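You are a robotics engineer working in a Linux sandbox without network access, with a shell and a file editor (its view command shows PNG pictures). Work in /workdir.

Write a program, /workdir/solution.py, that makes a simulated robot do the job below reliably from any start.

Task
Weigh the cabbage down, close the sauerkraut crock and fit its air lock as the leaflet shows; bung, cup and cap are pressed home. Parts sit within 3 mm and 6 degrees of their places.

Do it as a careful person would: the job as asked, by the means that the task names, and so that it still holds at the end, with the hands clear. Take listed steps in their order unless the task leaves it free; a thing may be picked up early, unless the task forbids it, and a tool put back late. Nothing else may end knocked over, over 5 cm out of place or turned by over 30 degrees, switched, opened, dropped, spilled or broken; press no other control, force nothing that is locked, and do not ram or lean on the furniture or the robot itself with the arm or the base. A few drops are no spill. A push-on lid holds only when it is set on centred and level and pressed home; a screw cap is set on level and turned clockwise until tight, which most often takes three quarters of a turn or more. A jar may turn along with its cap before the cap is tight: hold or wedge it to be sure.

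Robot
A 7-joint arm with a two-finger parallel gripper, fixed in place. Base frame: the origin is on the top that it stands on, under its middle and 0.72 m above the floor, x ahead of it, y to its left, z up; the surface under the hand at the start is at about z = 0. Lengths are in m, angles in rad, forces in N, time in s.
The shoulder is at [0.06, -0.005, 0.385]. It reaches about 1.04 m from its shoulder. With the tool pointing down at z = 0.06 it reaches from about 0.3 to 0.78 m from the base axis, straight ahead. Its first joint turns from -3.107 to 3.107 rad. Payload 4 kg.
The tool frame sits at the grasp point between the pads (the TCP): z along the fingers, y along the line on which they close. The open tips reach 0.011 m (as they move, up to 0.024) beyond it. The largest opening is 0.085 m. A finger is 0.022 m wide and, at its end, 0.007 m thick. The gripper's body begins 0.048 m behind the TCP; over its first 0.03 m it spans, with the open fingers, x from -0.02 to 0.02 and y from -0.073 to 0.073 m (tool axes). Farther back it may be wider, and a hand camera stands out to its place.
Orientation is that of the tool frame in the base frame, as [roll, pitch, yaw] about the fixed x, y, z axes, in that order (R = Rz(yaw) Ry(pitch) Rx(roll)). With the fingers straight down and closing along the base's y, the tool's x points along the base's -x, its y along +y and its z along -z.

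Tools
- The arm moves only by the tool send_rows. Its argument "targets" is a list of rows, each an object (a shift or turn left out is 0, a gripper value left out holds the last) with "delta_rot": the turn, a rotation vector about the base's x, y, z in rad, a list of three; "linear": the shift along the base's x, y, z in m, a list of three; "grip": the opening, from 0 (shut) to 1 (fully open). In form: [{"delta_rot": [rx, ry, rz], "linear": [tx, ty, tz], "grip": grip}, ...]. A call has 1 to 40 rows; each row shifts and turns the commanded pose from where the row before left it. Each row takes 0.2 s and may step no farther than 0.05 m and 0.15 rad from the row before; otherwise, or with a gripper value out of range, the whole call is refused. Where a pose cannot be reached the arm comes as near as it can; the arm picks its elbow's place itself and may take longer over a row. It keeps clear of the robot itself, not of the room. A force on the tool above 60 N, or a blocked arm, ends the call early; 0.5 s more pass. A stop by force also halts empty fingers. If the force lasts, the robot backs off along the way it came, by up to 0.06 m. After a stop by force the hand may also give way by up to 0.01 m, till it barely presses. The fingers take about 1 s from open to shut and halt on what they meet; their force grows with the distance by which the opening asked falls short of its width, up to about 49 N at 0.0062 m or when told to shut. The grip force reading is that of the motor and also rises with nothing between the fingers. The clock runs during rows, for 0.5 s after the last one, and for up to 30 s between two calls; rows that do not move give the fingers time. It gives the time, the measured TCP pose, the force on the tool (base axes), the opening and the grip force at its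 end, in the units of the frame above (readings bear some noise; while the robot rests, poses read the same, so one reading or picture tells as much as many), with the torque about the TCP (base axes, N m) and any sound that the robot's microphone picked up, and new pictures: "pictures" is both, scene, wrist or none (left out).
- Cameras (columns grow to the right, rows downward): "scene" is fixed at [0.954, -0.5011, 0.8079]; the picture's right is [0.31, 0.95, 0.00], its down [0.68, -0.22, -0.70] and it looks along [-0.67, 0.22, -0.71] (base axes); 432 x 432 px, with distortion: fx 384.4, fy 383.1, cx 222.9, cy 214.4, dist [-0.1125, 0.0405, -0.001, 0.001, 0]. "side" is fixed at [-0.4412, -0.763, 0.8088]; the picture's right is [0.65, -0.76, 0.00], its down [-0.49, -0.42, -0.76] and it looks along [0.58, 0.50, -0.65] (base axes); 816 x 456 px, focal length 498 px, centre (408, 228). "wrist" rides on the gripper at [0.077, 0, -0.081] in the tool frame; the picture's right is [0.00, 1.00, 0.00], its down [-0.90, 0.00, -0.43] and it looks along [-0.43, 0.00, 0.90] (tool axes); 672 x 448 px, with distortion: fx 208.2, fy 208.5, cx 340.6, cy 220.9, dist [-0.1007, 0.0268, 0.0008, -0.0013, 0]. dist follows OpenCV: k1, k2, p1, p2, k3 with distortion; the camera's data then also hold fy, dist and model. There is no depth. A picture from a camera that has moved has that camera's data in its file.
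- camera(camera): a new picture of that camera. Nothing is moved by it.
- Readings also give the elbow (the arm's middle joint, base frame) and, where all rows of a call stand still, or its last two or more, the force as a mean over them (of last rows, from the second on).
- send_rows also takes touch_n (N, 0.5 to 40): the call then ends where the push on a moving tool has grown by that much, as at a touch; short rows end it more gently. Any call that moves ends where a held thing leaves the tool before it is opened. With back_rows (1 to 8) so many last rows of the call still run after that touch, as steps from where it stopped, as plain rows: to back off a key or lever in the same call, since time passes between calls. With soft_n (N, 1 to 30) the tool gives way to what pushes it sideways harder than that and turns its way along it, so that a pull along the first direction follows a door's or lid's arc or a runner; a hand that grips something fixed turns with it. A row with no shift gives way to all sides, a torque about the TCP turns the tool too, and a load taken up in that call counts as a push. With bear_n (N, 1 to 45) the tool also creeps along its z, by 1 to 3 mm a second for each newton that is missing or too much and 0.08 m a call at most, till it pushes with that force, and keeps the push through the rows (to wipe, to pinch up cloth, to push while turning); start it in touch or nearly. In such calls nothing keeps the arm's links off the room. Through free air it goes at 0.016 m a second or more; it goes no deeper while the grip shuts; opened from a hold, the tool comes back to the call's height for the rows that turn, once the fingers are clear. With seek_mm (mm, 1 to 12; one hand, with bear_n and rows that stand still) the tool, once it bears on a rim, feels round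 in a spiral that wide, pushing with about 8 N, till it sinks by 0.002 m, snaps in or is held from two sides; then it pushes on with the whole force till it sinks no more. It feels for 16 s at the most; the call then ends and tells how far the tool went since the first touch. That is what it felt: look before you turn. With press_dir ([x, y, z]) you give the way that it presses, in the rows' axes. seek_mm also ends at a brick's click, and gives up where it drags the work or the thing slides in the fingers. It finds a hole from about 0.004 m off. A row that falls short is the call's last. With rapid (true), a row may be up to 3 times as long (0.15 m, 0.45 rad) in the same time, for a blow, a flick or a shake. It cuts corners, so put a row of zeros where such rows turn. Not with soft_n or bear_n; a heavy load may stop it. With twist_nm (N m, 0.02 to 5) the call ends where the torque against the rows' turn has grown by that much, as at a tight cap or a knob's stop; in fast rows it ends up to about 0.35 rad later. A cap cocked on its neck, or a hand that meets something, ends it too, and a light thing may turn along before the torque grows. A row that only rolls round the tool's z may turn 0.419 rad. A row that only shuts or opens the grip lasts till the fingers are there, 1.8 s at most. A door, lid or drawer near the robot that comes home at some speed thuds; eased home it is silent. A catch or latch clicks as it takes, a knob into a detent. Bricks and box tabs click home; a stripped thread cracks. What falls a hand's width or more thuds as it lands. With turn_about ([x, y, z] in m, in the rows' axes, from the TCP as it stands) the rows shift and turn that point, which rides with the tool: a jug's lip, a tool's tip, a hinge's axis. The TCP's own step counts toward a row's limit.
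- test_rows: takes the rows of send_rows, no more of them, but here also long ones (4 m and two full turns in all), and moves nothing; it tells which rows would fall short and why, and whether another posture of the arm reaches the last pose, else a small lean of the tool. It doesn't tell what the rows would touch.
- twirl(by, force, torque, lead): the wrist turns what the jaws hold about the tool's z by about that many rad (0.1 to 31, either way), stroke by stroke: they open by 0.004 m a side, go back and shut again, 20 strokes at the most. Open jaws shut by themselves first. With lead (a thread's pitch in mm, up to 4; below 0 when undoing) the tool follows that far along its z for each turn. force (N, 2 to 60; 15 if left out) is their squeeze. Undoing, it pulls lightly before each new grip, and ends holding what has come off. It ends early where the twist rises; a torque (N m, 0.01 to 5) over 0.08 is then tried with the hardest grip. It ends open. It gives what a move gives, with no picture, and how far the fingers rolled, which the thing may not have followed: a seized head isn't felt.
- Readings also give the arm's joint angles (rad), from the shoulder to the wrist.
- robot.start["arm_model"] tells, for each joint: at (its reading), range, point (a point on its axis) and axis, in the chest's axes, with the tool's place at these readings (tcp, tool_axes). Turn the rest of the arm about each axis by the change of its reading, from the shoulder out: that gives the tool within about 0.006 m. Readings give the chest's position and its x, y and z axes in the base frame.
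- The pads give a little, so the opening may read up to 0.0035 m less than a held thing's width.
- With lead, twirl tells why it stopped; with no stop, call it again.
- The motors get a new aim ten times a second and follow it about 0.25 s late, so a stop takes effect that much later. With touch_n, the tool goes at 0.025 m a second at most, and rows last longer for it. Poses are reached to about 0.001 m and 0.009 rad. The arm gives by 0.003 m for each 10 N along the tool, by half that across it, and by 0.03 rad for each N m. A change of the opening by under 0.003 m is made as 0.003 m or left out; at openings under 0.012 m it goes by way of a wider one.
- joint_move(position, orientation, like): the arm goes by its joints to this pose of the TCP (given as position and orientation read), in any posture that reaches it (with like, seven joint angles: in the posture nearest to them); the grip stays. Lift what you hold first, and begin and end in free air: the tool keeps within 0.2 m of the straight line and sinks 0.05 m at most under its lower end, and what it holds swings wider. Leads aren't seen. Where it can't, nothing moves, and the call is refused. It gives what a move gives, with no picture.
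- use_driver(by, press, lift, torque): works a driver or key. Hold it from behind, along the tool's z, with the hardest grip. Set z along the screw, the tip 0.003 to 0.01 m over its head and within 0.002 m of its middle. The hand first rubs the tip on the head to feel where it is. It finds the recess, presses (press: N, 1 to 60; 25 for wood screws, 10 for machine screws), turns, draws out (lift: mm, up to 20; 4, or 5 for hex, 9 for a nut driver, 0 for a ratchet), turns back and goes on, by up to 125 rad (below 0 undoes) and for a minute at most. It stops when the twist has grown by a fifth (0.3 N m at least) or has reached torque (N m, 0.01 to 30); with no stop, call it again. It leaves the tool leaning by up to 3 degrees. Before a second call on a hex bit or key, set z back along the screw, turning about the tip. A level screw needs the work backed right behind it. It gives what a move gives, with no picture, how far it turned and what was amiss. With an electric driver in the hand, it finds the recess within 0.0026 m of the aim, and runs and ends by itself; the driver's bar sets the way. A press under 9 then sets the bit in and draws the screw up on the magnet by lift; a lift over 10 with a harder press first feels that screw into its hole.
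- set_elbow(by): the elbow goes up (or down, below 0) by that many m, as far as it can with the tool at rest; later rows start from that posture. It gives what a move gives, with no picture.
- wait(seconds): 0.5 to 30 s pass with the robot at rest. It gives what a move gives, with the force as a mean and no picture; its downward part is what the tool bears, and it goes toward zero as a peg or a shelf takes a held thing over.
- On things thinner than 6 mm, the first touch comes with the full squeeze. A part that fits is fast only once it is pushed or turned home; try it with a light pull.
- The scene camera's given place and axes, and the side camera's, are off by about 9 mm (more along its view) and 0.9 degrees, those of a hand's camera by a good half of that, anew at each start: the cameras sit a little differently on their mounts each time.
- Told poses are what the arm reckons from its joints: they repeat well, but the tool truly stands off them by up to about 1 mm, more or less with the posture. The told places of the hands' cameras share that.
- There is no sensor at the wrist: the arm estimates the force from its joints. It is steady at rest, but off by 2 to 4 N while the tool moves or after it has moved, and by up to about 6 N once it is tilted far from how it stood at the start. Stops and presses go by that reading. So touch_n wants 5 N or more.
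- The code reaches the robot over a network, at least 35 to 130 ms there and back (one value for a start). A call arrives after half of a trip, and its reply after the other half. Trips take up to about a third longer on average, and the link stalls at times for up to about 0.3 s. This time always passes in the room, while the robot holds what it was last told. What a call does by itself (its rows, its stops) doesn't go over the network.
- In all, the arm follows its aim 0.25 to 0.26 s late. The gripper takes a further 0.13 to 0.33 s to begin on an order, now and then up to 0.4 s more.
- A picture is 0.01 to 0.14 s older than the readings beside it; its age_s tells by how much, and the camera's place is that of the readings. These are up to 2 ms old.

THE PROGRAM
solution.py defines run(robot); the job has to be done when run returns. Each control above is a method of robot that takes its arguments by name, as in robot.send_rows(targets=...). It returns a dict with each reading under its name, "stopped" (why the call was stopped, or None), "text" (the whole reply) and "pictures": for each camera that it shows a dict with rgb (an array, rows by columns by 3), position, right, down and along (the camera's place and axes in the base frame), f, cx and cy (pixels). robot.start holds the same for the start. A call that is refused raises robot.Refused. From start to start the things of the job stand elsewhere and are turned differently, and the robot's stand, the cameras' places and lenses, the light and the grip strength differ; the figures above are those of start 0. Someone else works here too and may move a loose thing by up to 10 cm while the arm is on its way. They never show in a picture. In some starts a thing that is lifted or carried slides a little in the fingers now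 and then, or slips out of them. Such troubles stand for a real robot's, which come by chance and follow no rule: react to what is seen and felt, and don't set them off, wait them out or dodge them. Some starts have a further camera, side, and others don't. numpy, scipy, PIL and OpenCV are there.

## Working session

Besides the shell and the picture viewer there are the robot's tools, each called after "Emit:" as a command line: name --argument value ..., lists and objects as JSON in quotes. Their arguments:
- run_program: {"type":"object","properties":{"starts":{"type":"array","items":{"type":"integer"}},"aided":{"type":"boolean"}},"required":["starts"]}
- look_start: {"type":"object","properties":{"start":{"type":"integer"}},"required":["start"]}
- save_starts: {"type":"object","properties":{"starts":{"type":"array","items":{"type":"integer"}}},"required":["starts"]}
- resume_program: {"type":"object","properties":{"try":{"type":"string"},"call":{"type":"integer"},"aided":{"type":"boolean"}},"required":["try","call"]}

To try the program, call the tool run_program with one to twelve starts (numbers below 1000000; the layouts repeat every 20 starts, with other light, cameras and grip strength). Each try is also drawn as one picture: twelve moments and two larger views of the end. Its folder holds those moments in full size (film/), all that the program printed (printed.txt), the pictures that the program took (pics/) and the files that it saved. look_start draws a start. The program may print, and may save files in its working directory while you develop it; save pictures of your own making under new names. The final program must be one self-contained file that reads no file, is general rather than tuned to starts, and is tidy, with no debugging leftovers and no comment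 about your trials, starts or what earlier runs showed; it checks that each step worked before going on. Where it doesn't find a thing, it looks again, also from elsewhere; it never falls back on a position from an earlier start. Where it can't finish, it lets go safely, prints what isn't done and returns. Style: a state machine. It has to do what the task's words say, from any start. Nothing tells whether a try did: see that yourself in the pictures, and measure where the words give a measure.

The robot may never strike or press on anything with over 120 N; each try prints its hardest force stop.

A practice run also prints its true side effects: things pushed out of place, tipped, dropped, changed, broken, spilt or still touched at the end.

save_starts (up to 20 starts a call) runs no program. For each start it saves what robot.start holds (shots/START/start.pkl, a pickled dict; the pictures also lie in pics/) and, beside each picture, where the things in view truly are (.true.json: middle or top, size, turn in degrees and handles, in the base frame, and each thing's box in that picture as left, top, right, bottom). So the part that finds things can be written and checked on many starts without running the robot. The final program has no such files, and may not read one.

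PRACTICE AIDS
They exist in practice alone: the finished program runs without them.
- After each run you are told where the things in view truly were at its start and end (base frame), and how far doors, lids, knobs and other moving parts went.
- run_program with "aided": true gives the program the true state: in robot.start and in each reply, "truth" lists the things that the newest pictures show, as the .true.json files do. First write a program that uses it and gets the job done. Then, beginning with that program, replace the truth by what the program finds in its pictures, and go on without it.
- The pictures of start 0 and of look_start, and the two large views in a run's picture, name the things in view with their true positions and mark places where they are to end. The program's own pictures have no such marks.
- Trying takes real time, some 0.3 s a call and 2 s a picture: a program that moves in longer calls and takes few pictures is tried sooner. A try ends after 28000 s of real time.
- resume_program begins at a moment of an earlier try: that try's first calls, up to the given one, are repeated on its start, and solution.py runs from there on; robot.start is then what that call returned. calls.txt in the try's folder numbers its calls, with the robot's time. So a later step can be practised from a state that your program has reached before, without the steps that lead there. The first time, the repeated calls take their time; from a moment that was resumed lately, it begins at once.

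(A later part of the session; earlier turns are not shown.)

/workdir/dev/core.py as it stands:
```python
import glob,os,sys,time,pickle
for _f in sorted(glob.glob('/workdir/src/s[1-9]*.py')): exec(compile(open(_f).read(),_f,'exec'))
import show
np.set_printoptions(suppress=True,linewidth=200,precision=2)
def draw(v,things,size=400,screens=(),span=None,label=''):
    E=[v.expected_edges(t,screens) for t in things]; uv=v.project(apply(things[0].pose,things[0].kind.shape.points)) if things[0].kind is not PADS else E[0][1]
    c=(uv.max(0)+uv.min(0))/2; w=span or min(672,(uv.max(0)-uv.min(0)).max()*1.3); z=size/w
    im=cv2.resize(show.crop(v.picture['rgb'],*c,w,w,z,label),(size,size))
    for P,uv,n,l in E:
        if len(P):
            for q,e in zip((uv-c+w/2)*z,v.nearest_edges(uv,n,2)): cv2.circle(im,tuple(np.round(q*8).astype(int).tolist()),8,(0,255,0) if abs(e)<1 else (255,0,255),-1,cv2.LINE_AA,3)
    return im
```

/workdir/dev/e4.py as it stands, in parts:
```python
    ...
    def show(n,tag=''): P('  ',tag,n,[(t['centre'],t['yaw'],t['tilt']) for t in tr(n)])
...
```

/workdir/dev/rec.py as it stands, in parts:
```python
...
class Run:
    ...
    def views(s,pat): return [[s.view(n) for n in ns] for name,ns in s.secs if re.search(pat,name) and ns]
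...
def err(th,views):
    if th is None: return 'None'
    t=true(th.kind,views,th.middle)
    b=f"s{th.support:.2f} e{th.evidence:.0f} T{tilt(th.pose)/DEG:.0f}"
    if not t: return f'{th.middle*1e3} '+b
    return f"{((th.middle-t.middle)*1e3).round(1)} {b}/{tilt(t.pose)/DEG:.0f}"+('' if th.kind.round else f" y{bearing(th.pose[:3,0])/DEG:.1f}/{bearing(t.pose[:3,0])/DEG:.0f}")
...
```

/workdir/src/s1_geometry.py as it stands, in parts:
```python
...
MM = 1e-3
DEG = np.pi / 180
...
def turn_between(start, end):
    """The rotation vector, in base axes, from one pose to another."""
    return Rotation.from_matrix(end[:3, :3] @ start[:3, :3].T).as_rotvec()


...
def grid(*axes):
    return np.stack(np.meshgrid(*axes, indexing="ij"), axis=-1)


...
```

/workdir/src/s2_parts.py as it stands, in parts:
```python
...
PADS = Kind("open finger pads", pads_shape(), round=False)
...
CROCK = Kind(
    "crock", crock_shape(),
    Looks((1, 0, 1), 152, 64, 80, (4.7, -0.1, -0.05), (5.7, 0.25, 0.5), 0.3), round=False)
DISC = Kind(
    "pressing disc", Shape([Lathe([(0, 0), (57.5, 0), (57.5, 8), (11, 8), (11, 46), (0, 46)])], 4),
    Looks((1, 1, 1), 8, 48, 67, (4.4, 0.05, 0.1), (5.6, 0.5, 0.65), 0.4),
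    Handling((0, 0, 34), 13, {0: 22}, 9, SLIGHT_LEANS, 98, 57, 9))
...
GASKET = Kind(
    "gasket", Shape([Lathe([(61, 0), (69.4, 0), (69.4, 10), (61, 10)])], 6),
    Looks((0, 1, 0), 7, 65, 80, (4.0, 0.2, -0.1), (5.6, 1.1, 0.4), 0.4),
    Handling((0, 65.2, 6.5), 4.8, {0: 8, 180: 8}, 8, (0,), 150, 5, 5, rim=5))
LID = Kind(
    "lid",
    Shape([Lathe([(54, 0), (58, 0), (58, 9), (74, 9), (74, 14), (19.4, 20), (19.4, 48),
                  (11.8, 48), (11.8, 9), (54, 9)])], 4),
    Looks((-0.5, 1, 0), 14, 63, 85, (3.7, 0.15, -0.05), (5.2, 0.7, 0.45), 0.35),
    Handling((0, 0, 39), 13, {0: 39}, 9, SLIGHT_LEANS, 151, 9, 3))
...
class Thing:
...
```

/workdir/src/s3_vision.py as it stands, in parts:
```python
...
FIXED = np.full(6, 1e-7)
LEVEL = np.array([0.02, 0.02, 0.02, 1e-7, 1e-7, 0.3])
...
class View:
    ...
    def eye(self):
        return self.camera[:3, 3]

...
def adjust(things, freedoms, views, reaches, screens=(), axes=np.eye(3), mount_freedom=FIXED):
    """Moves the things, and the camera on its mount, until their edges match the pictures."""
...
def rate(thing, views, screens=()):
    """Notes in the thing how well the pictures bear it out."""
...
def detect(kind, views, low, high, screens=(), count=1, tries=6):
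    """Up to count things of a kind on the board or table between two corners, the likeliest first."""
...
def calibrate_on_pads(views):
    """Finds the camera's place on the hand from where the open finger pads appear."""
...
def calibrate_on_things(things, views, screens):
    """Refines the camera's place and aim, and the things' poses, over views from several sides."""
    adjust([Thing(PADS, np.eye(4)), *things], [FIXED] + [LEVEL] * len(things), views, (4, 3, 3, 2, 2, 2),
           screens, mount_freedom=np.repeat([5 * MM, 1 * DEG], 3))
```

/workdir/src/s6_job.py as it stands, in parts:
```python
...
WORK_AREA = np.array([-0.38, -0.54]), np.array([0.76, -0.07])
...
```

```bash
cd /workdir && cat src/s6*.py; cat dev/rec.py dev/wrap.py dev/short.py
```

```text
# --------------------------------------------------------------------------
# The job, as a state machine
# --------------------------------------------------------------------------

WORK_AREA = np.array([-0.38, -0.54]), np.array([0.76, -0.07])
SWEEPS = (  # x of each stop, y, z, the side of the camera
    ((0.55, 0.33, 0.1, -0.13), -0.31, 0.34, -90 * DEG),
    ((0.6, 0.42, 0.26, 0.03, -0.18), -0.28, 0.27, -70 * DEG),
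    ((0.55, 0.38, 0.2, 0.0, -0.15), -0.36, 0.3, -115 * DEG))
MOST_STEPS = 90     # for each part
LID_PLAY = 1.6 * MM


class State(Enum):
    SURVEY = auto()
    LOCATE = auto()
    GRASP = auto()
    CARRY = auto()
    SET_DOWN = auto()
    INSERT = auto()
    PRESS = auto()
    INSPECT = auto()
    CENTRE = auto()
    RECOVER = auto()
    REALIGN = auto()
    LEAVE = auto()
    END = auto()


def top_of(*things):
    return max(apply(thing.pose, thing.kind.shape.points)[:, 2].max() for thing in things)


class Job:
    """Each state's method does one step, checks it and returns the next state."""

    def __init__(self, robot):
        self.arm = Arm(robot)
        self.crock = self.board = None
        self.overview = []  # the pictures of the latest sweep
        self.loose = []     # things seen on the board or table
        self.fitted = []    # parts in their seats, in the leaflet's order
        self.leads = []     # places at which to look for the next part
        self.part = self.transfer = None
        self.sweeps = self.steps = self.setbacks = self.centrings = 0
        self.chance = np.random.default_rng(0)

    def run(self):
        state = State.SURVEY
        while state is not State.END:
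            self.steps += 1
            state = self.step(state if self.steps < MOST_STEPS else State.LEAVE)
        missing = [kind.name for kind in LEAFLET_ORDER[len(self.fitted):]]
        print("Not done: " + ", ".join(missing) if missing else "The crock is closed and its air lock is fitted.")

    def step(self, state):
        try:
            return getattr(self, state.name.lower())()
        except (Trouble, self.arm.robot.Refused) as trouble:
            print(f"{state.name.lower()}: {trouble}")
            self.setbacks += 1
            return State.END if state is State.LEAVE else State.RECOVER

    # ---- what the states share

    @property
    def kind(self):
        return LEAFLET_ORDER[len(self.fitted)]

    def whim(self):
        """A little noise on the planner's costs, so that a retry goes about it differently."""
        return self.chance.uniform(0, 0.3 * min(self.setbacks, 4))

    def fitted_part(self, kind):
        return next((thing for thing in self.fitted if thing.kind is kind), None)

    def map_terrain(self, *further):
        things = [self.board, self.crock, *self.loose, *self.fitted, *further]
        self.arm.terrain = Terrain([thing for thing in things if thing])

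    def seat(self):
        """The pose in which the next part belongs."""
        base = self.fitted_part(LID) if self.kind in AIR_LOCK else self.crock
        axes, other_half = self.crock.pose[:3, :3], self.fitted_part(WEIGHT)
        if axes[:, 1] @ (-other_half.pose[:3, 1] if other_half else Y) < 0:
            axes = turn(Z * np.pi) @ axes
        return pose_at(base.pose[:3, 3] + self.kind.handling.seat * MM * Z, axes)

    def is_seated(self, part):
        """Whether a part is in its seat; a first attempt is held to tighter bounds than the task's."""
        seat, points = Thing(part.kind, self.seat()), part.kind.shape.points
        height = np.abs(apply(part.pose, points) - apply(seat.pose, points))[:, 2].max()
        angle = tilt(part.pose) if part.kind.round else np.linalg.norm(turn_between(seat.pose, part.pose))
        bound = min(2.2 + 0.4 * self.setbacks, 3) * MM
        return sideways(part.middle, seat.middle) < bound and height < bound + 1.3 * MM and angle < 5 * DEG

    def on_crock(self, place):
        return sideways(place, self.crock.middle) < 0.075

    def look_from(self, tools):
        views = []
        for tool in tools:
            self.arm.travel(tool)
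            views.append(self.arm.look())
        return views

    def look_at_crock(self, top=0.0, angles=(-60, 60)):
        place = level(self.crock.middle) + max(0.235, top + 0.04) * Z
        outward = bearing(place - SHOULDER)
        if wrapped(bearing(self.arm.pose[:3, 0]) - outward) > 0:
            angles = angles[::-1]
        return self.look_from(pointing_down(place, outward + angle * DEG) for angle in angles)

    def tool_at_goal(self):
        return self.transfer.goal @ inverse(self.arm.held.pose)

    def short_of_rim(self, tool):
        """A tool pose at the seat, raised if the finger tips would meet the rim round it."""
        tips = apply(tool, np.vstack(finger_blocks(self.transfer.width)[:2]))[:, 2].min()
        return shifted(tool, max(0, self.seat()[2, 3] + self.kind.handling.rim * MM - tips) * Z)

    def clear_hand(self):
        """Lifts the empty hand straight up, out of everything, and opens it."""
        arm = self.arm
        arm.rise(arm.terrain.headway(np.vstack([arm.outline(arm.pose), apply(arm.pose, hand_points(85))])))
        arm.grip(FULL_GAP)

    def let_go(self):
        """Opens the fingers a little, notes where the part was left and clears the hand."""
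        arm = self.arm
        self.part = Thing(self.kind, arm.pose @ arm.held.pose)
        self.leads = [self.part.middle]
        self.map_terrain(self.part)
        arm.grip(max(arm.gap, self.transfer.width) + self.kind.handling.release * MM)
        self.clear_hand()

    # ---- finding things

    def survey(self):
        """Sweeps the camera over the table and notes where everything is."""
        stops, y, z, yaw = SWEEPS[self.sweeps % len(SWEEPS)]
        self.sweeps += 1
        if self.arm.pose[0, 3] < np.mean(stops):
            stops = stops[::-1]
        self.arm.grip(FULL_GAP)
        self.overview = self.look_from(pointing_down((x, y, z), yaw) for x in stops)
        if self.board:
            self.follow_crock(self.overview)
        else:
            self.first_bearings(self.overview)
        wanted = [*LEAFLET_ORDER[len(self.fitted):], STAND]
        self.loose = [thing for kind in dict.fromkeys(wanted)
                      for thing in detect(kind, self.overview, *WORK_AREA, [self.crock], wanted.count(kind))]
        self.map_terrain()
        self.gather_leads()
        if self.setbacks:
            self.leads.insert(1, self.crock.middle)
        return State.LOCATE

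    def gather_leads(self):
        """Lists where the sweep showed the next part, and then where it showed something like it."""
        self.leads = [thing.middle for thing in self.loose if thing.kind is self.kind]
        guesses = spots(self.kind, self.overview, *WORK_AREA, BOARD_TOP, 3) + 0.015 * Z
        self.leads += [place for place in guesses if not self.on_crock(place)
                       and all(sideways(place, lead) > 0.04 for lead in self.leads)]

    def first_bearings(self, views):
        """Finds crock and board, and calibrates the camera on the fingers and the large parts."""
        calibrate_on_pads(views)
        crocks = detect(CROCK, views, *WORK_AREA, tries=3)
        if not crocks:
            raise Trouble("the crock is not in sight")
        self.crock = crocks[0]
        self.map_terrain()
        landmarks = [thing for kind in (LID, DISC, GASKET) for thing in detect(kind, views, *WORK_AREA, crocks)]
        close = self.look_at_crock(angles=(-120, 0, 120))
        calibrate_on_things(crocks + landmarks, views + close, crocks)
        self.crock = recognise(CROCK, self.crock.pose[:3, 3], close, (), False)
        self.board = find_board(views, self.crock)

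    def follow_crock(self, views):
        """Finds the crock again, with all that is in it, if it has been moved."""
        top = self.fitted_part(LID) or self.crock
        found = [identify(top.kind, spot, views, ()) for spot in spots(top.kind, views, *WORK_AREA, top.pose[2, 3], 4)]
        now = distinct([fit(top, views, LEVEL), *filter(None, found)])[0]
        if sideways(now.middle, top.middle) > 3 * MM:
            spin = 0 if top.kind.round else wrapped(2 * turn_between(top.pose, now.pose)[2]) / 2
            pivot, shift = top.middle, level(now.middle - top.middle)
            for thing in [self.crock, *self.fitted]:
                thing.pose = shifted(turned(thing.pose, spin * Z, pivot), shift)
            self.map_terrain()
            self.measure_crock(self.look_at_crock(top_of(self.crock, *self.fitted) + self.kind.shape.height))

    def measure_crock(self, views, *further):
        """Measures the lid and the crock afresh, with what they carry; tells whether both were seen."""
        for base in filter(None, (self.fitted_part(LID), self.crock)):
            screens = [thing for thing in [self.crock, *self.fitted, *further] if thing is not base]
            now = track(base, views, LEVEL if base.kind is LID else ON_FLOOR, screens)
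            if now.support < base.kind.looks.support + 0.1:
                return False
            riders = AIR_LOCK if base.kind is LID else (DISC, WEIGHT, GASKET)
            move = now.pose @ inverse(base.pose)
            for thing in [base, *(thing for thing in self.fitted if thing.kind in riders)]:
                thing.pose = move @ thing.pose
        return True

    def locate(self):
        """Looks closely at the next lead, and measures the part if it is there."""
        if not self.leads:
            raise Trouble(f"the {self.kind.name} is not where it was looked for")
        kind, place = self.kind, self.leads.pop(0)
        if self.on_crock(place):
            return self.locate_on_crock()
        place = level(place) + min(place[2], 0.035) * Z
        options = list(vantages(place, kind.shape.radius, self.arm, [self.crock], self.whim))
        views = self.look_from(from_two_sides(options, self.arm.pose))
        found = identify(kind, level(place) + BOARD_TOP * Z, views, [self.crock])
        if not found or found.support < kind.looks.support + 0.2:
            nearby = detect(kind, views, place - 0.15, place + 0.15, [self.crock], tries=3)
            found = next(iter(distinct([*filter(None, [found]), *nearby])), None)
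        self.loose = [thing for thing in self.loose if thing.kind is not kind
                      or (kind is WEIGHT and sideways(thing.middle, place) > 0.03)]
        if not found:
            return State.LOCATE
        if sideways(found.middle, place) > 0.025:
            self.leads.insert(0, found.middle)
            return State.LOCATE
        if kind.lying and both_ways(found, views, [self.crock])[1].evidence > 0.75 * found.evidence:
            views += self.look_from([end_on(options, found)])
            found = both_ways(found, views, [self.crock])[0]
        if kind.lying and np.sin(tilt(found.pose)) < np.sin(7 * DEG):
            found = fit(levelled(found), views, LEVEL, [self.crock], (3, 2, 2))
        self.part = found
        return State.GRASP

    def locate_on_crock(self):
        """Looks for the part at any height in or on the crock."""
        kind, centre, top = self.kind, self.crock.middle, top_of(self.crock, *self.fitted)
        views, screens = self.look_at_crock(top + kind.shape.height), [self.crock, *self.fitted]
        found = [fit(track(Thing(kind, self.seat()), views, LEVEL, screens), views, FREE, screens)]
        if found[0].support < kind.looks.support + 0.2 or not has_its_colour(found[0], views, screens):
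            floors = np.arange(min(self.seat()[2, 3], 0.175), top + 0.012, 0.02)
            places = [spot for floor in floors for spot in spots(kind, views, centre - 0.08, centre + 0.08, floor, 1)]
            places.append(apply(self.seat(), level(kind.shape.middle)))
            found = distinct(filter(None, (identify(kind, place, views, screens, askew=True) for place in places)))
        if not found:
            return State.LOCATE
        self.part = found[0]
        self.measure_crock(views, self.part)
        self.map_terrain(self.part)
        return self.after_placing() if self.is_seated(self.part) else State.GRASP

    # ---- moving parts

    def grasp(self):
        """Lowers the open fingers round the part, sees that it is still there, and grips it."""
        arm, part = self.arm, self.part
        self.leads = [part.middle]
        self.map_terrain()
        self.transfer = plan_transfer(part, self.seat(), arm.terrain, self.whim)
        pick, width = self.transfer.start @ self.transfer.grasp, self.transfer.width
        stop = self.short_of_rim(pick) if self.on_crock(part.middle) else pick
        opening = width + finger_room(pick, width, 0, arm.terrain)[1]
        self.map_terrain(part)
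        arm.grip(opening)
        arm.travel(stop)
        if arm.lower(stop) and arm.pose[2, 3] > stop[2, 3] + 2 * MM:
            raise Trouble(f"the fingers met something on their way down to the {self.kind.name}")
        arm.settle(stop)
        seen = fit(part, [arm.look()], LEVEL * 0.05, [self.crock, *self.fitted], (3, 2, 2))
        if seen.support < 0.7 * self.kind.looks.support:
            raise Trouble(f"the {self.kind.name} is no longer between the fingers")
        arm.grip(width - self.kind.handling.squeeze * MM)
        if not arm.gripping or not width / 2 < arm.gap < width + 6 * MM:
            arm.grip(opening)
            raise Trouble(f"the fingers did not close on the {self.kind.name}")
        off_plan = (inverse(arm.pose) @ pick)[:3, 3] * (1, 0, 1)
        arm.held = Thing(self.kind, shifted(inverse(self.transfer.grasp), off_plan))
        self.map_terrain()
        away = level(part.middle - self.crock.middle)
        under_handles = CROCK.shape.radius + self.kind.shape.radius + 5 * MM - np.linalg.norm(away)
        if under_handles > 0 and not self.on_crock(part.middle):
            arm.follow([shifted(arm.pose, under_handles * unit(away) + 0.05 * Z)], 0.015)
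        return State.CARRY

    def carry(self):
        """Carries the part to just over its goal and sees whether it has slid in the fingers."""
        arm = self.arm
        arm.travel(self.tool_at_goal())
        expected = Thing(self.kind, arm.pose @ arm.held.pose)
        seen = find_in_fingers(expected, self.transfer.width, arm.look())
        recognised = seen.support > 0.7 * self.kind.looks.support
        if recognised:
            arm.held.pose = inverse(arm.pose) @ seen.pose
        askew = np.linalg.norm(turn_between(expected.pose, seen.pose)) > 10 * DEG
        if askew if recognised else self.transfer.final:
            raise Trouble(f"the {self.kind.name} does not sit right in the fingers")
        if seen.pose is not expected.pose:
            arm.follow([shifted(self.tool_at_goal(), arm.headway(self.tool_at_goal()) * Z)])
        return State.INSERT if self.transfer.final else State.SET_DOWN

    def set_down(self):
        """Rests the part on the board, to take a new hold of it."""
        if not self.arm.land(self.tool_at_goal(), 20 * MM):
            raise Trouble(f"the {self.kind.name} did not meet the board")
        self.let_go()
        return State.REALIGN if self.setbacks else State.LOCATE

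    def insert(self):
        """Lowers the part into its seat, and feels for the opening if it lands on a rim."""
        arm, handling, home = self.arm, self.kind.handling, self.tool_at_goal()
        if self.kind is LID:
            home = shifted(home, level(self.fitted_part(GASKET).middle - self.crock.middle))
        entrance, end = shifted(home, (handling.entry + 5) * MM * Z), self.short_of_rim(home)
        highest = end[2, 3] + handling.slack * MM
        arm.snapped = False
        if arm.lower(entrance):
            raise Trouble(f"the {self.kind.name} met something above its seat")
        arm.settle(entrance)
        if not arm.land(end, 6 * MM):
            raise Trouble(f"the {self.kind.name} did not meet its seat")
        if self.kind is LID:
            self.bed_lid()
        elif handling.pressed or arm.pose[2, 3] > highest:
            arm.bear(14)
            if arm.pose[2, 3] > highest and not arm.snapped:
                arm.bear(14, seek_mm=4)
        if arm.pose[2, 3] > highest and not arm.snapped:
            raise Trouble(f"the {self.kind.name} does not go into its seat")
        self.let_go()
        return self.after_placing()

    def bed_lid(self):
        """Pushes the held lid into the gasket and slides both to the middle of the crock."""
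        arm = self.arm
        arm.bear(12)
        if sideways(self.tool_at_goal()[:3, 3], arm.pose[:3, 3]) > 1 * MM:
            arm.nudge(self.tool_at_goal()[:3, 3])
            arm.bear(12)

    def after_placing(self):
        return State.PRESS if self.kind.handling.pressed and not self.arm.snapped else State.INSPECT

    def press(self):
        """Presses on the part's top with the closed finger tips, harder and harder, until it is home."""
        arm = self.arm
        height = self.seat()[2, 3] + self.kind.shape.height + tip_reach(0)
        tool = pointing_down(level(self.part.middle) + (height + 4 * MM) * Z, bearing(self.part.middle - SHOULDER))
        arm.grip(0)
        arm.travel(tool)
        if not arm.lower(tool):
            arm.settle(tool)
        for force in (25, 35, 45, 53):
            if not -4 * MM < arm.pose[2, 3] - height < 8 * MM:
                raise Trouble(f"the finger tips did not find the {self.kind.name} in its seat")
            arm.bear(force)
            if arm.snapped:
                break
        if not arm.snapped and (arm.pose[2, 3] > height + 2 * MM or not self.setbacks):
            raise Trouble(f"the {self.kind.name} did not snap home")
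        self.clear_hand()
        return State.INSPECT

    def inspect(self):
        """Looks at the crock from two sides and checks that the part sits in its place."""
        kind, views, screens = self.kind, self.look_at_crock(top_of(self.part)), [self.crock, *self.fitted]
        self.part = max((fit(guess, views, FREE, screens) for guess in (Thing(kind, self.seat()), self.part)),
                        key=evidence_for)
        if not self.measure_crock(views, self.part):
            self.leads = []
            raise Trouble("the crock is not where it was")
        if kind.handling.pressed and self.arm.snapped:
            self.part = Thing(kind, self.seat())
        elif self.part.support < 0.7 * kind.looks.support:
            raise Trouble(f"the {kind.name} is not where it was put")
        elif not self.is_seated(self.part):
            print(f"inspect: the {kind.name} is off its place")
            self.setbacks += 1
            return State.GRASP
        if kind in AIR_LOCK and self.centrings < 2 and sideways(self.seat()[:3, 3], self.crock.middle) > LID_PLAY:
            return State.CENTRE
        self.fitted.append(levelled(self.part))
        self.map_terrain()
        self.steps = self.setbacks = self.centrings = 0
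        self.arm.snapped = False
        if len(self.fitted) == len(LEAFLET_ORDER):
            return State.LEAVE
        self.gather_leads()
        return State.LOCATE

    def centre(self):
        """Takes the lid by its neck, from the side, and slides it back to the middle of the crock."""
        arm, lid = self.arm, self.fitted_part(LID)
        self.centrings += 1
        grasp, width = grasp_of(LID, -65, 0)
        tool = shifted(best_spin(LID, lid.pose, grasp, width, arm.terrain, self.whim, True)[1] @ grasp, 4 * MM * Z)
        arm.grip(width + 2 * FINGER_ROOM)
        arm.travel(tool)
        if arm.lower(tool):
            raise Trouble("the fingers met something on their way down to the lid's neck")
        arm.settle(tool)
        try:
            arm.grip(width - LID.handling.squeeze * MM)
            arm.nudge(tool[:3, 3] + self.crock.middle - lid.middle)
        finally:
            arm.grip(width + 2 * FINGER_ROOM)
        self.clear_hand()
        return State.INSPECT

    # ---- when something has gone wrong, and at the end

    def recover(self):
        """Puts a held part back on the board, or clears the hand and looks for the part again."""
        arm = self.arm
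        arm.unload()
        if arm.held:
            arm.rise(arm.headway(arm.pose))
            self.transfer.goal, self.transfer.final = plan_rest(arm, self.whim), False
            return State.CARRY
        if arm.lost:
            self.leads, arm.lost = [arm.lost.middle], None
        self.clear_hand()
        return State.LOCATE if self.leads else State.SURVEY

    def realign(self):
        """Measures the crock again before a new attempt, and searches for it if it has gone."""
        return State.LOCATE if self.measure_crock(self.look_at_crock()) else State.SURVEY

    def leave(self):
        """Puts down what is still held and takes the hand well clear."""
        arm = self.arm
        if arm.held:
            try:
                self.transfer.goal, self.transfer.final = plan_rest(arm, self.whim), False
                arm.travel(self.tool_at_goal())
            finally:
                if arm.held:
                    arm.lower(shifted(arm.pose, -arm.pose[2, 3] * Z))
                    self.let_go()
        arm.unload()
        self.clear_hand()
        arm.rise(0.08)
        return State.END


def run(robot):
    Job(robot).run()
from core import *
import re
class Run:
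    def __init__(s,name):
        s.dir=glob.glob(f'/workdir/runs/{name}')[0]; s.name=name; s.calls=[]
        with open(s.dir+'/rec.pkl','rb') as f:
            while True:
                try: s.calls.append(pickle.load(f))
                except EOFError: break
        s.mount=Mount(); s.secs=[]
        for l in open(s.dir+'/log.txt'):
            if l.startswith(' mount'):
                v=np.array(re.findall(r'-?\d+\.?\d*(?:e[-+]\d+)?',l),float)*1e-3; s.mount.error=pose_at(v[:3],turn(v[3:]))
            if l.startswith('=='): s.secs.append((l[3:].strip(),[]))
            if "'pictures'" in l: s.secs[-1][1].append(int(l.split()[0][1:]))
    def reading(s,n):
        r=dict(s.calls[n][2]); r['pictures']={k:dict(p,rgb=cv2.imdecode(p['rgb'],1)) for k,p in r['pictures'].items()}; return r
    def view(s,n):
        r=s.reading(n); v=View(r['pictures']['wrist'],pose_at(r['position'],Rotation.from_euler('xyz',r['orientation']).as_matrix()),r['finger_gap'],s.mount); v.truth=r.get('truth',[]); v.n=n; return v
    def views(s,pat): return [[s.view(n) for n in ns] for name,ns in s.secs if re.search(pat,name) and ns]
KINDS={k.name.split()[-1]:k for k in (CROCK,BOARD,*LEAFLET_ORDER)}
def true(kind,views,near=None):
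    T=[t for v in views for t in v.truth if t['name'].split()[-1]==kind.name.split()[-1]]
    if not T: return None
    t=T[-1] if near is None else min(T,key=lambda t:np.linalg.norm(t['centre']-np.array(near)))
    R=turn(Z*t['yaw']*DEG)@turn(X*t['tilt']*DEG); c=np.array(t['centre'],float)
    if kind is BOARD: c[2]=0.006
    return Thing(kind,pose_at(c-R@kind.shape.middle,R))
def err(th,views):
    if th is None: return 'None'
    t=true(th.kind,views,th.middle)
    b=f"s{th.support:.2f} e{th.evidence:.0f} T{tilt(th.pose)/DEG:.0f}"
    if not t: return f'{th.middle*1e3} '+b
    return f"{((th.middle-t.middle)*1e3).round(1)} {b}/{tilt(t.pose)/DEG:.0f}"+('' if th.kind.round else f" y{bearing(th.pose[:3,0])/DEG:.1f}/{bearing(t.pose[:3,0])/DEG:.0f}")
def plain(v,th,size=300,span=None,label=''):
    uv=v.project(apply(th.pose,th.kind.shape.points)); c=(uv.max(0)+uv.min(0))/2; w=span or min(672,(uv.max(0)-uv.min(0)).max()*1.5)
    return cv2.resize(show.crop(v.picture['rgb'],*c,w,w,size/w,label or str(v.n)),(size,size))


# ======== development wrapper: records replies and logs against the truth
import pickle as _pk, time as _tm, traceback as _tb, zlib as _zl
np.set_printoptions(suppress=True, linewidth=220, precision=1)
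class _Rec:
    def __init__(s, robot):
        s.r = robot; s.start = robot.start; s.Refused = robot.Refused; s.n = 0; s.truth = robot.start.get('truth', [])
        s.f = open('rec.pkl', 'wb'); s.log = open('log.txt', 'w'); s.dump('start', {}, robot.start)
    def dump(s, name, kw, r):
        if isinstance(r, dict):
            r = dict(r); r['pictures'] = {k: dict(p, rgb=cv2.imencode('.png', np.asarray(p['rgb']))[1]) for k, p in r['pictures'].items() if k == 'wrist'}
        _pk.dump((name, kw, r), s.f); s.f.flush()
    def P(s, *a): print(*a, file=s.log, flush=True)
    def __getattr__(s, name):
        def call(**kw):
            s.n += 1
            try: r = getattr(s.r, name)(**kw)
            except s.Refused as e:
                s.dump(name, kw, str(e)); s.P(f'  #{s.n} {name} REFUSED {e}'); raise
            s.dump(name, kw, r)
            if r['pictures']: s.truth = r.get('truth', [])
            T = kw.get('targets', []); d = sum((np.array(t.get('linear', [0, 0, 0.])) for t in T), np.zeros(3))
            o = {k: v for k, v in kw.items() if k not in ('targets', 'position', 'orientation', 'like', 'press_dir')}
            if T and 'grip' in T[0]: o['grip'] = round(T[0]['grip'] * 85, 1)
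            x = {k[:50]: str(v)[:80] for k, v in r.items() if k not in s.start and k not in ('mean force', 'truth', 'taken') and 'joints allow' not in k and 'so far' not in k}
            if 'position' in r:
                s.P(f"  #{s.n} t{r['time']:.0f} {name[:4]}{len(T)} {d*1e3} {o or ''} -> {np.array(r['position'])*1e3} F{np.array(r['wrist_force'])} g{r['finger_gap']*1e3:.1f}/{r['finger_force']:.0f}",
                    f"q{np.array(r['joint angles'])}" if np.abs(d).max() > 0.05 or name[0] == 'j' else '', (r['stopped'] or '')[11:90].replace('the force on the tool changed by as much as was asked; the commanded', 'TOUCH'), x or '')
            return r
        return call
def _err(th, truth):
    T = [t for t in truth if t['name'].split()[-1] == th.kind.name.split()[-1]]
    b = f"{th.kind.name.split()[-1]} {th.middle*1e3} T{tilt(th.pose)/DEG:.1f} y{bearing(th.pose[:3,0])/DEG:.1f} s{th.support:.2f} e{th.evidence:.0f}"
    if not T: return b
    t = min(T, key=lambda t: np.linalg.norm(t['centre'] - th.middle))
    return b + f" ERR {(th.middle-t['centre'])*1e3} T{t['tilt']} y{t['yaw']}"
def run(robot):
    R = _Rec(robot); job = Job(R); step = job.step; G = globals()
    def logged(state):
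        t = _tm.process_time(); R.P(f'== {state.name} {LEAFLET_ORDER[min(8,len(job.fitted))].name}')
        nxt = step(state)
        if state is State.SURVEY and job.board:
            R.P(' mount', job.arm.mount.error[:3, 3] * 1e3, turn_between(np.eye(4), job.arm.mount.error) * 1e3)
            for th in [job.crock, job.board] + job.loose: R.P(' survey', _err(th, [t for T in R.seen[-7:] for t in T]))
        if state is State.LOCATE and nxt is State.GRASP: R.P(' located', _err(job.part, R.truth))
        if state is State.GRASP and job.transfer:
            T = job.transfer; R.P(f' plan cost {T.cost:.2f} final {T.final} hold {180-tilt(T.grasp)/DEG:.0f} lean at goal {180-tilt(T.goal@T.grasp)/DEG:.0f}')
        if state is State.INSPECT: R.P(' inspected', _err(job.part, R.truth), '\n  base', _err(job.crock, R.truth), '|', _err(job.fitted_part(LID), R.truth) if job.fitted_part(LID) else '')
        R.P(f' -> {nxt.name} cpu {_tm.process_time()-t:.1f}')
        return nxt
    job.step = logged; R.seen = []
    look = job.arm.look
    def look2():
        v = look(); v.n = R.n; v.truth = R.truth; R.seen.append(R.truth); return v
    job.arm.look = look2
    fif = G.setdefault('_fif', find_in_fingers)
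    def fif2(expected, w, view):
        s = fif(expected, w, view); ax = view.tool[:3, :3]
        R.P(' inhand', _err(s, R.truth), '| moved', (s.middle - expected.middle) @ ax * 1e3, turn_between(expected.pose, s.pose) @ ax / DEG, '| plan', _err(expected, R.truth).split('ERR')[-1]); return s
    G['find_in_fingers'] = fif2
    import builtins
    G['print'] = lambda *a, **k: builtins.print(*a, **k) if k else (builtins.print(*a), builtins.print('!!', *a, file=R.log, flush=True))
    G['JOB'] = job
    try: job.run()
    except Exception:
        R.P(_tb.format_exc()); raise
MOST_STEPS = 36
```

```bash
cd /workdir && cat dev/core.py dev/show.py dev/t6.py dev/ed.py; ls runs | wc -l; for d in runs/00[6-9]* runs/01*; do echo $d $(grep -m1 '^ mount' $d/log.txt) $(grep -m1 'survey crock' $d/log.txt); done
```

```text
import glob,os,sys,time,pickle
for _f in sorted(glob.glob('/workdir/src/s[1-9]*.py')): exec(compile(open(_f).read(),_f,'exec'))
import show
np.set_printoptions(suppress=True,linewidth=200,precision=2)
def draw(v,things,size=400,screens=(),span=None,label=''):
    E=[v.expected_edges(t,screens) for t in things]; uv=v.project(apply(things[0].pose,things[0].kind.shape.points)) if things[0].kind is not PADS else E[0][1]
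    c=(uv.max(0)+uv.min(0))/2; w=span or min(672,(uv.max(0)-uv.min(0)).max()*1.3); z=size/w
    im=cv2.resize(show.crop(v.picture['rgb'],*c,w,w,z,label),(size,size))
    for P,uv,n,l in E:
        if len(P):
            for q,e in zip((uv-c+w/2)*z,v.nearest_edges(uv,n,2)): cv2.circle(im,tuple(np.round(q*8).astype(int).tolist()),8,(0,255,0) if abs(e)<1 else (255,0,255),-1,cv2.LINE_AA,3)
    return im
import cv2,numpy as np,pickle
def grid(L,cols,out='v/a.png'):
    L=list(L)
    while len(L)%cols: L.append(np.zeros_like(L[0]))
    cv2.imwrite('/workdir/'+out,np.vstack([np.hstack(L[i:i+cols]) for i in range(0,len(L),cols)]))
def load(run,n):
    r,l=pickle.load(open(f'/workdir/runs/{run}/{n}.pkl','rb')); return r['pictures']['wrist'],l,r.get('truth')
def crop(rgb,cx,cy,w,h,z,label=''):
    M=np.array([[z,0,-(cx-w/2)*z],[0,z,-(cy-h/2)*z]],float)
    im=cv2.warpAffine(np.ascontiguousarray(rgb[...,::-1]),M,(int(w*z),int(h*z)),flags=cv2.INTER_CUBIC)
    return cv2.putText(im,label,(4,16),0,0.55,(0,255,255),1)
from rec import *
for d in sorted(glob.glob('/workdir/runs/'+sys.argv[1])):
    R=Run(os.path.basename(d)); V=R.views('SURVEY')[0]; S=V[:4]
    T=[true(k,S) for k in (CROCK,LID,DISC,GASKET)]; t0=time.time()
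    print(R.name,'board',err(find_board(S,T[0]),S),round(time.time()-t0,1),'crock',err(recognise(CROCK,T[0].pose[:3,3],V[4:],(),False),S))
    for V in R.views('INSPECT.*(lid|cup|cap)')[-3:]:
        c=true(CROCK,V); sc=[t for t in (true(k,V) for k in (GASKET,LID,CUP,CAP)) if t]
        print('   crock under lid',[err(fit(Thing(CROCK,shifted(c.pose,s)),V,ON_FLOOR,sc),V) for s in (0*X,0.003*X,-0.003*Y)])
def sub(path, old, new, count=1):
    import glob
    path=glob.glob(f'/workdir/src/{path}*.py')[0] if len(path)==2 else '/workdir/'+path
    s=open(path).read(); assert old in s, (path, old); open(path,'w').write(s.replace(old,new,count))
def between(path, start, end, new):
    import glob
    path=glob.glob(f'/workdir/src/{path}*.py')[0] if len(path)==2 else '/workdir/'+path
    s=open(path).read(); i=s.index(start); j=s.index(end,i+1) if end else len(s); open(path,'w').write(s[:i]+new+s[j:])
35
runs/006_start3 mount [ 0.2 6.6 11.4] [ 5.6 -0.8 -4.2] survey crock [ 158.8 -217.3 89.4] T0.0 y179.7 s0.78 e4977 ERR [ 0.8 -0.3 -0.6] T0 y0.0
runs/007_start0 mount [ 5.3 1.7 -11.3] [0.8 4.2 8.9] survey crock [ 141.5 -224.1 90.6] T0.0 y0.1 s0.79 e4187 ERR [-0.5 0.9 0.6] T0 y1.0
runs/007_start1 mount [-3.4 2.8 -2.7] [-3.6 6.5 -4.2] survey crock [ 167. -224.1 89.2] T0.0 y0.0 s0.78 e4406 ERR [-0. -0.1 -0.8] T0 y2.0
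runs/007_start2 mount [ 1.3 -0.8 -0.9] [-5.7 6.6 -1.3] survey crock [ 149.4 -236. 89.4] T0.0 y0.1 s0.79 e4496 ERR [ 0.4 -0. -0.6] T0 y1.0
runs/007_start4 mount [ 2.7 3. -9.9] [-3.5 -4. 4. ] survey crock [ 165.1 -220.6 89.5] T0.0 y-0.1 s0.81 e4434 ERR [ 0.1 -0.6 -0.5] T0 y-1.0
runs/007_start7 mount [ 1.5 -0.5 6.5] [-3.8 4. 12.9] survey crock [ 152.8 -215.1 89.3] T0.0 y-179.8 s0.81 e4998 ERR [-0.2 -0.1 -0.7] T0 y-1.0
runs/007_start9 mount [-2.1 1.6 -2.4] [-2.5 0.1 3.9] survey crock [ 141. -220.8 88.6] T0.0 y0.0 s0.66 e3194 ERR [ 0. 0.2 -1.4] T0 y0.0
runs/008_start1 mount [-3.4 2.7 -2.7] [-4.3 6.9 -3.9] survey crock [ 167.1 -224. 89.2] T0.0 y1.3 s0.85 e4918 ERR [ 0.1 0. -0.8] T0 y2.0
runs/008_start11 mount [0.2 2.9 5.6] [-6.4 2.7 2.4] survey crock [ 151.4 -233.8 89.6] T0.0 y-0.0 s0.85 e5246 ERR [ 0.4 1.2 -0.4] T0 y0.0
runs/008_start17 mount [4.1 0.6 4.4] [-5.3 2.7 3. ] survey crock [ 163.4 -224.6 89.7] T0.0 y-1.0 s0.87 e5377 ERR [ 0.4 -0.6 -0.3] T0 y-2.0
runs/008_start19 mount [ 4.4 -2.8 7.8] [-3.4 1.6 -2.2] survey crock [ 190.6 -227.7 89.4] T0.0 y0.9 s0.87 e5502 ERR [-0.4 -0.7 -0.6] T0 y2.0
runs/009_start10 mount [-2.6 5.3 2.1] [-6.5 0.3 -0.6] survey crock [ 146.5 -221.7 89.2] T0.0 y179.9 s0.79 e4508 ERR [-0.5 0.3 -0.8] T0 y0.0
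runs/009_start2 mount [ 1.2 -0.8 -0.9] [-5.8 6.8 -1.2] survey crock [ 149.4 -236.1 89.5] T0.0 y0.8 s0.86 e5128 ERR [ 0.4 -0.1 -0.5] T0 y1.0
runs/009_start5 mount [-5.5 -2.4 1.3] [-2.3 -1. -6.2] survey crock [ 148.3 -221.8 89.5] T0.0 y-178.9 s0.85 e5022 ERR [-0.7 0.2 -0.5] T0 y1.0
runs/010_start12 mount [-1.6 3.3 2.8] [ -6.8 1.9 -10.1] survey crock [ 167.4 -219.7 89.5] T0.0 y-0.5 s0.86 e5275 ERR [ 0.4 0.3 -0.5] T0 y-1.0
runs/010_start13 mount [ -0.3 2.5 -11.1] [-3.3 0.4 3.7] survey crock [ 136.2 -226.3 89.2] T0.0 y-0.2 s0.83 e4399 ERR [-0.8 -0.3 -0.8] T0 y1.0
runs/010_start2 mount [ 1.2 -0.8 -0.8] [-5.8 6.5 -1.3] survey crock [ 149.5 -236.1 89.4] T0.0 y0.7 s0.83 e4831 ERR [ 0.5 -0.1 -0.6] T0 y1.0
runs/010_start8 mount [2.1 0.2 2.5] [-5.5 7.4 -2.2] survey crock [ 154.9 -213.2 89.3] T0.0 y0.7 s0.82 e4746 ERR [-0.1 -0.2 -0.7] T0 y0.0
runs/011_start14 mount [-2.2 5.4 1.8] [-7.8 4.2 3.7] survey crock [ 176.1 -225.9 90. ] T0.0 y0.4 s0.78 e4493 ERR [ 1.1 0.1 -0. ] T0 y1.0
runs/011_start15 mount [-1.8 0.5 -6.7] [-1.4 -5. -1.1] survey crock [ 141.1 -232.5 89.4] T0.0 y-179.5 s0.86 e4848 ERR [ 0.1 -0.5 -0.6] T0 y1.0
runs/011_start16 mount [ 3.3 -3.5 -3.8] [-6.2 -0.8 -0.7] survey crock [ 141.2 -217. 89. ] T0.0 y-0.7 s0.84 e4806 ERR [ 0.2 1. -1. ] T0 y-1.0
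runs/011_start18 mount [-1.1 -1.3 5.2] [-0.6 4.2 7.8] survey crock [ 144.4 -225.4 89.6] T0.0 y1.6 s0.86 e5288 ERR [ 0.4 -0.4 -0.4] T0 y1.0
runs/011_start22 mount [ 0.2 4.9 -3.9] [-2.7 7.7 -3.1] survey crock [ 149.3 -236.1 89.4] T0.0 y-179.2 s0.87 e5064 ERR [ 0.3 -0.1 -0.6] T0 y1.0
runs/011_start23 mount [-4.9 2.9 -3.5] [3.4 3.2 0.6] survey crock [ 157.9 -218.5 90.8] T0.0 y179.9 s0.51 e1646 ERR [-0.1 -1.5 0.8] T0 y0.0
runs/011_start42 mount [-2.2 0.7 -1. ] [-7.6 3.4 4.7] survey crock [ 149. -235. 89.6] T0.0 y0.7 s0.82 e4680 ERR [-0. 1. -0.4] T0 y1.0
runs/011_start6 mount [-0.6 3.4 6.2] [-7.8 1. 3.3] survey crock [ 154.6 -223.1 89.2] T0.0 y-180.0 s0.80 e4831 ERR [-0.4 0.9 -0.8] T0 y0.0
```

```bash
cd /workdir/dev && cat > t9.py <<'E'
from rec import *
def m(R): return f"{(R.mount.error[:3,3]*1e3).round(1)} {(turn_between(np.eye(4),R.mount.error)*1e3).round(1)}"
def pads(V): 
    p=rate(Thing(PADS,np.eye(4)),V); return f'pads s{p.support:.2f} e{p.evidence:.0f}'
for d in sorted(glob.glob('/workdir/runs/'+sys.argv[1])):
    R=Run(os.path.basename(d)); V=R.views('SURVEY')[0]; S=V[:4]; R.mount.error=np.eye(4)
    calibrate_on_pads(S); print(R.name,'pads',m(R),pads(V)); e0=R.mount.error.copy()
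    crocks=detect(CROCK,S,*WORK_AREA,tries=3); L=[t for k in (LID,DISC,GASKET) for t in detect(k,S,*WORK_AREA,crocks)]
    P=[t.pose for t in crocks+L]
    calibrate_on_things(crocks+L,V,crocks); print('  now ',m(R),pads(V),[err(rate(t,V,[c for c in crocks if c is not t]),V) for t in crocks+L])
    ims=[draw(V[5],[Thing(PADS,np.eye(4))]+crocks,800,span=420)]
    R.mount.error=e0.copy()
    for t,p in zip(crocks+L,P): t.pose=p
    t0=time.time()
    adjust(crocks+L,[LEVEL]*len(crocks+L),V,(6,5,4,3,3,2,2,2),crocks,mount_freedom=np.repeat([5*MM,DEG],3)); print('  free',m(R),pads(V),[err(rate(t,V,[c for c in crocks if c is not t]),V) for t in crocks+L],time.time()-t0)
    adjust([Thing(PADS,np.eye(4))]+crocks+L,[FIXED]+[LEVEL]*len(crocks+L),V,(2,2,2),crocks,mount_freedom=np.repeat([5*MM,DEG],3)); print('  +pad',m(R),pads(V),[err(rate(t,V,[c for c in crocks if c is not t]),V) for t in crocks+L])
    ims.append(draw(V[5],[Thing(PADS,np.eye(4))]+crocks,800,span=420)); show.grid(ims,2)
E
python3 t9.py 011_start23
```

```text
011_start23 pads [-4.7  2.8 -4.1] [ 0.   0.  -2.8] pads s0.54 e1719
  now  [-4.9  2.9 -3.5] [3.5 3.1 0.6] pads s0.65 e2599 ['[ 2.4  2.9 -0.6] s0.41 e1224 T0/0 y179.0/0', '[ 1.6  3.4 -1.8] s0.67 e960 T0/0', '[ 2.2  2.5 -2.3] s0.57 e900 T0/0', '[3.5 3.3 0.9] s0.58 e1426 T0/0']
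  free [-7.   5.1 -3.4] [12.   7.5  1.2] pads s0.15 e-1458 ['[ 2.1  1.4 -0.1] s0.53 e3217 T0/0 y179.6/0', '[2.  1.3 0.4] s0.78 e1259 T0/0', '[ 2.   1.  -0.4] s0.64 e1172 T0/0', '[ 3.   2.2 -0.7] s0.70 e2105 T0/0'] 1.0297586917877197
  +pad [-6.6  5.9 -3.6] [15.5  7.6  1.2] pads s0.33 e9 ['[ 1.6  0.9 -0.1] s0.55 e3455 T0/0 y179.5/0', '[1.5 0.6 0.4] s0.80 e1305 T0/0', '[1.6 0.2 0.2] s0.67 e1262 T0/0', '[ 2.6  1.4 -0.6] s0.74 e2293 T0/0']
```

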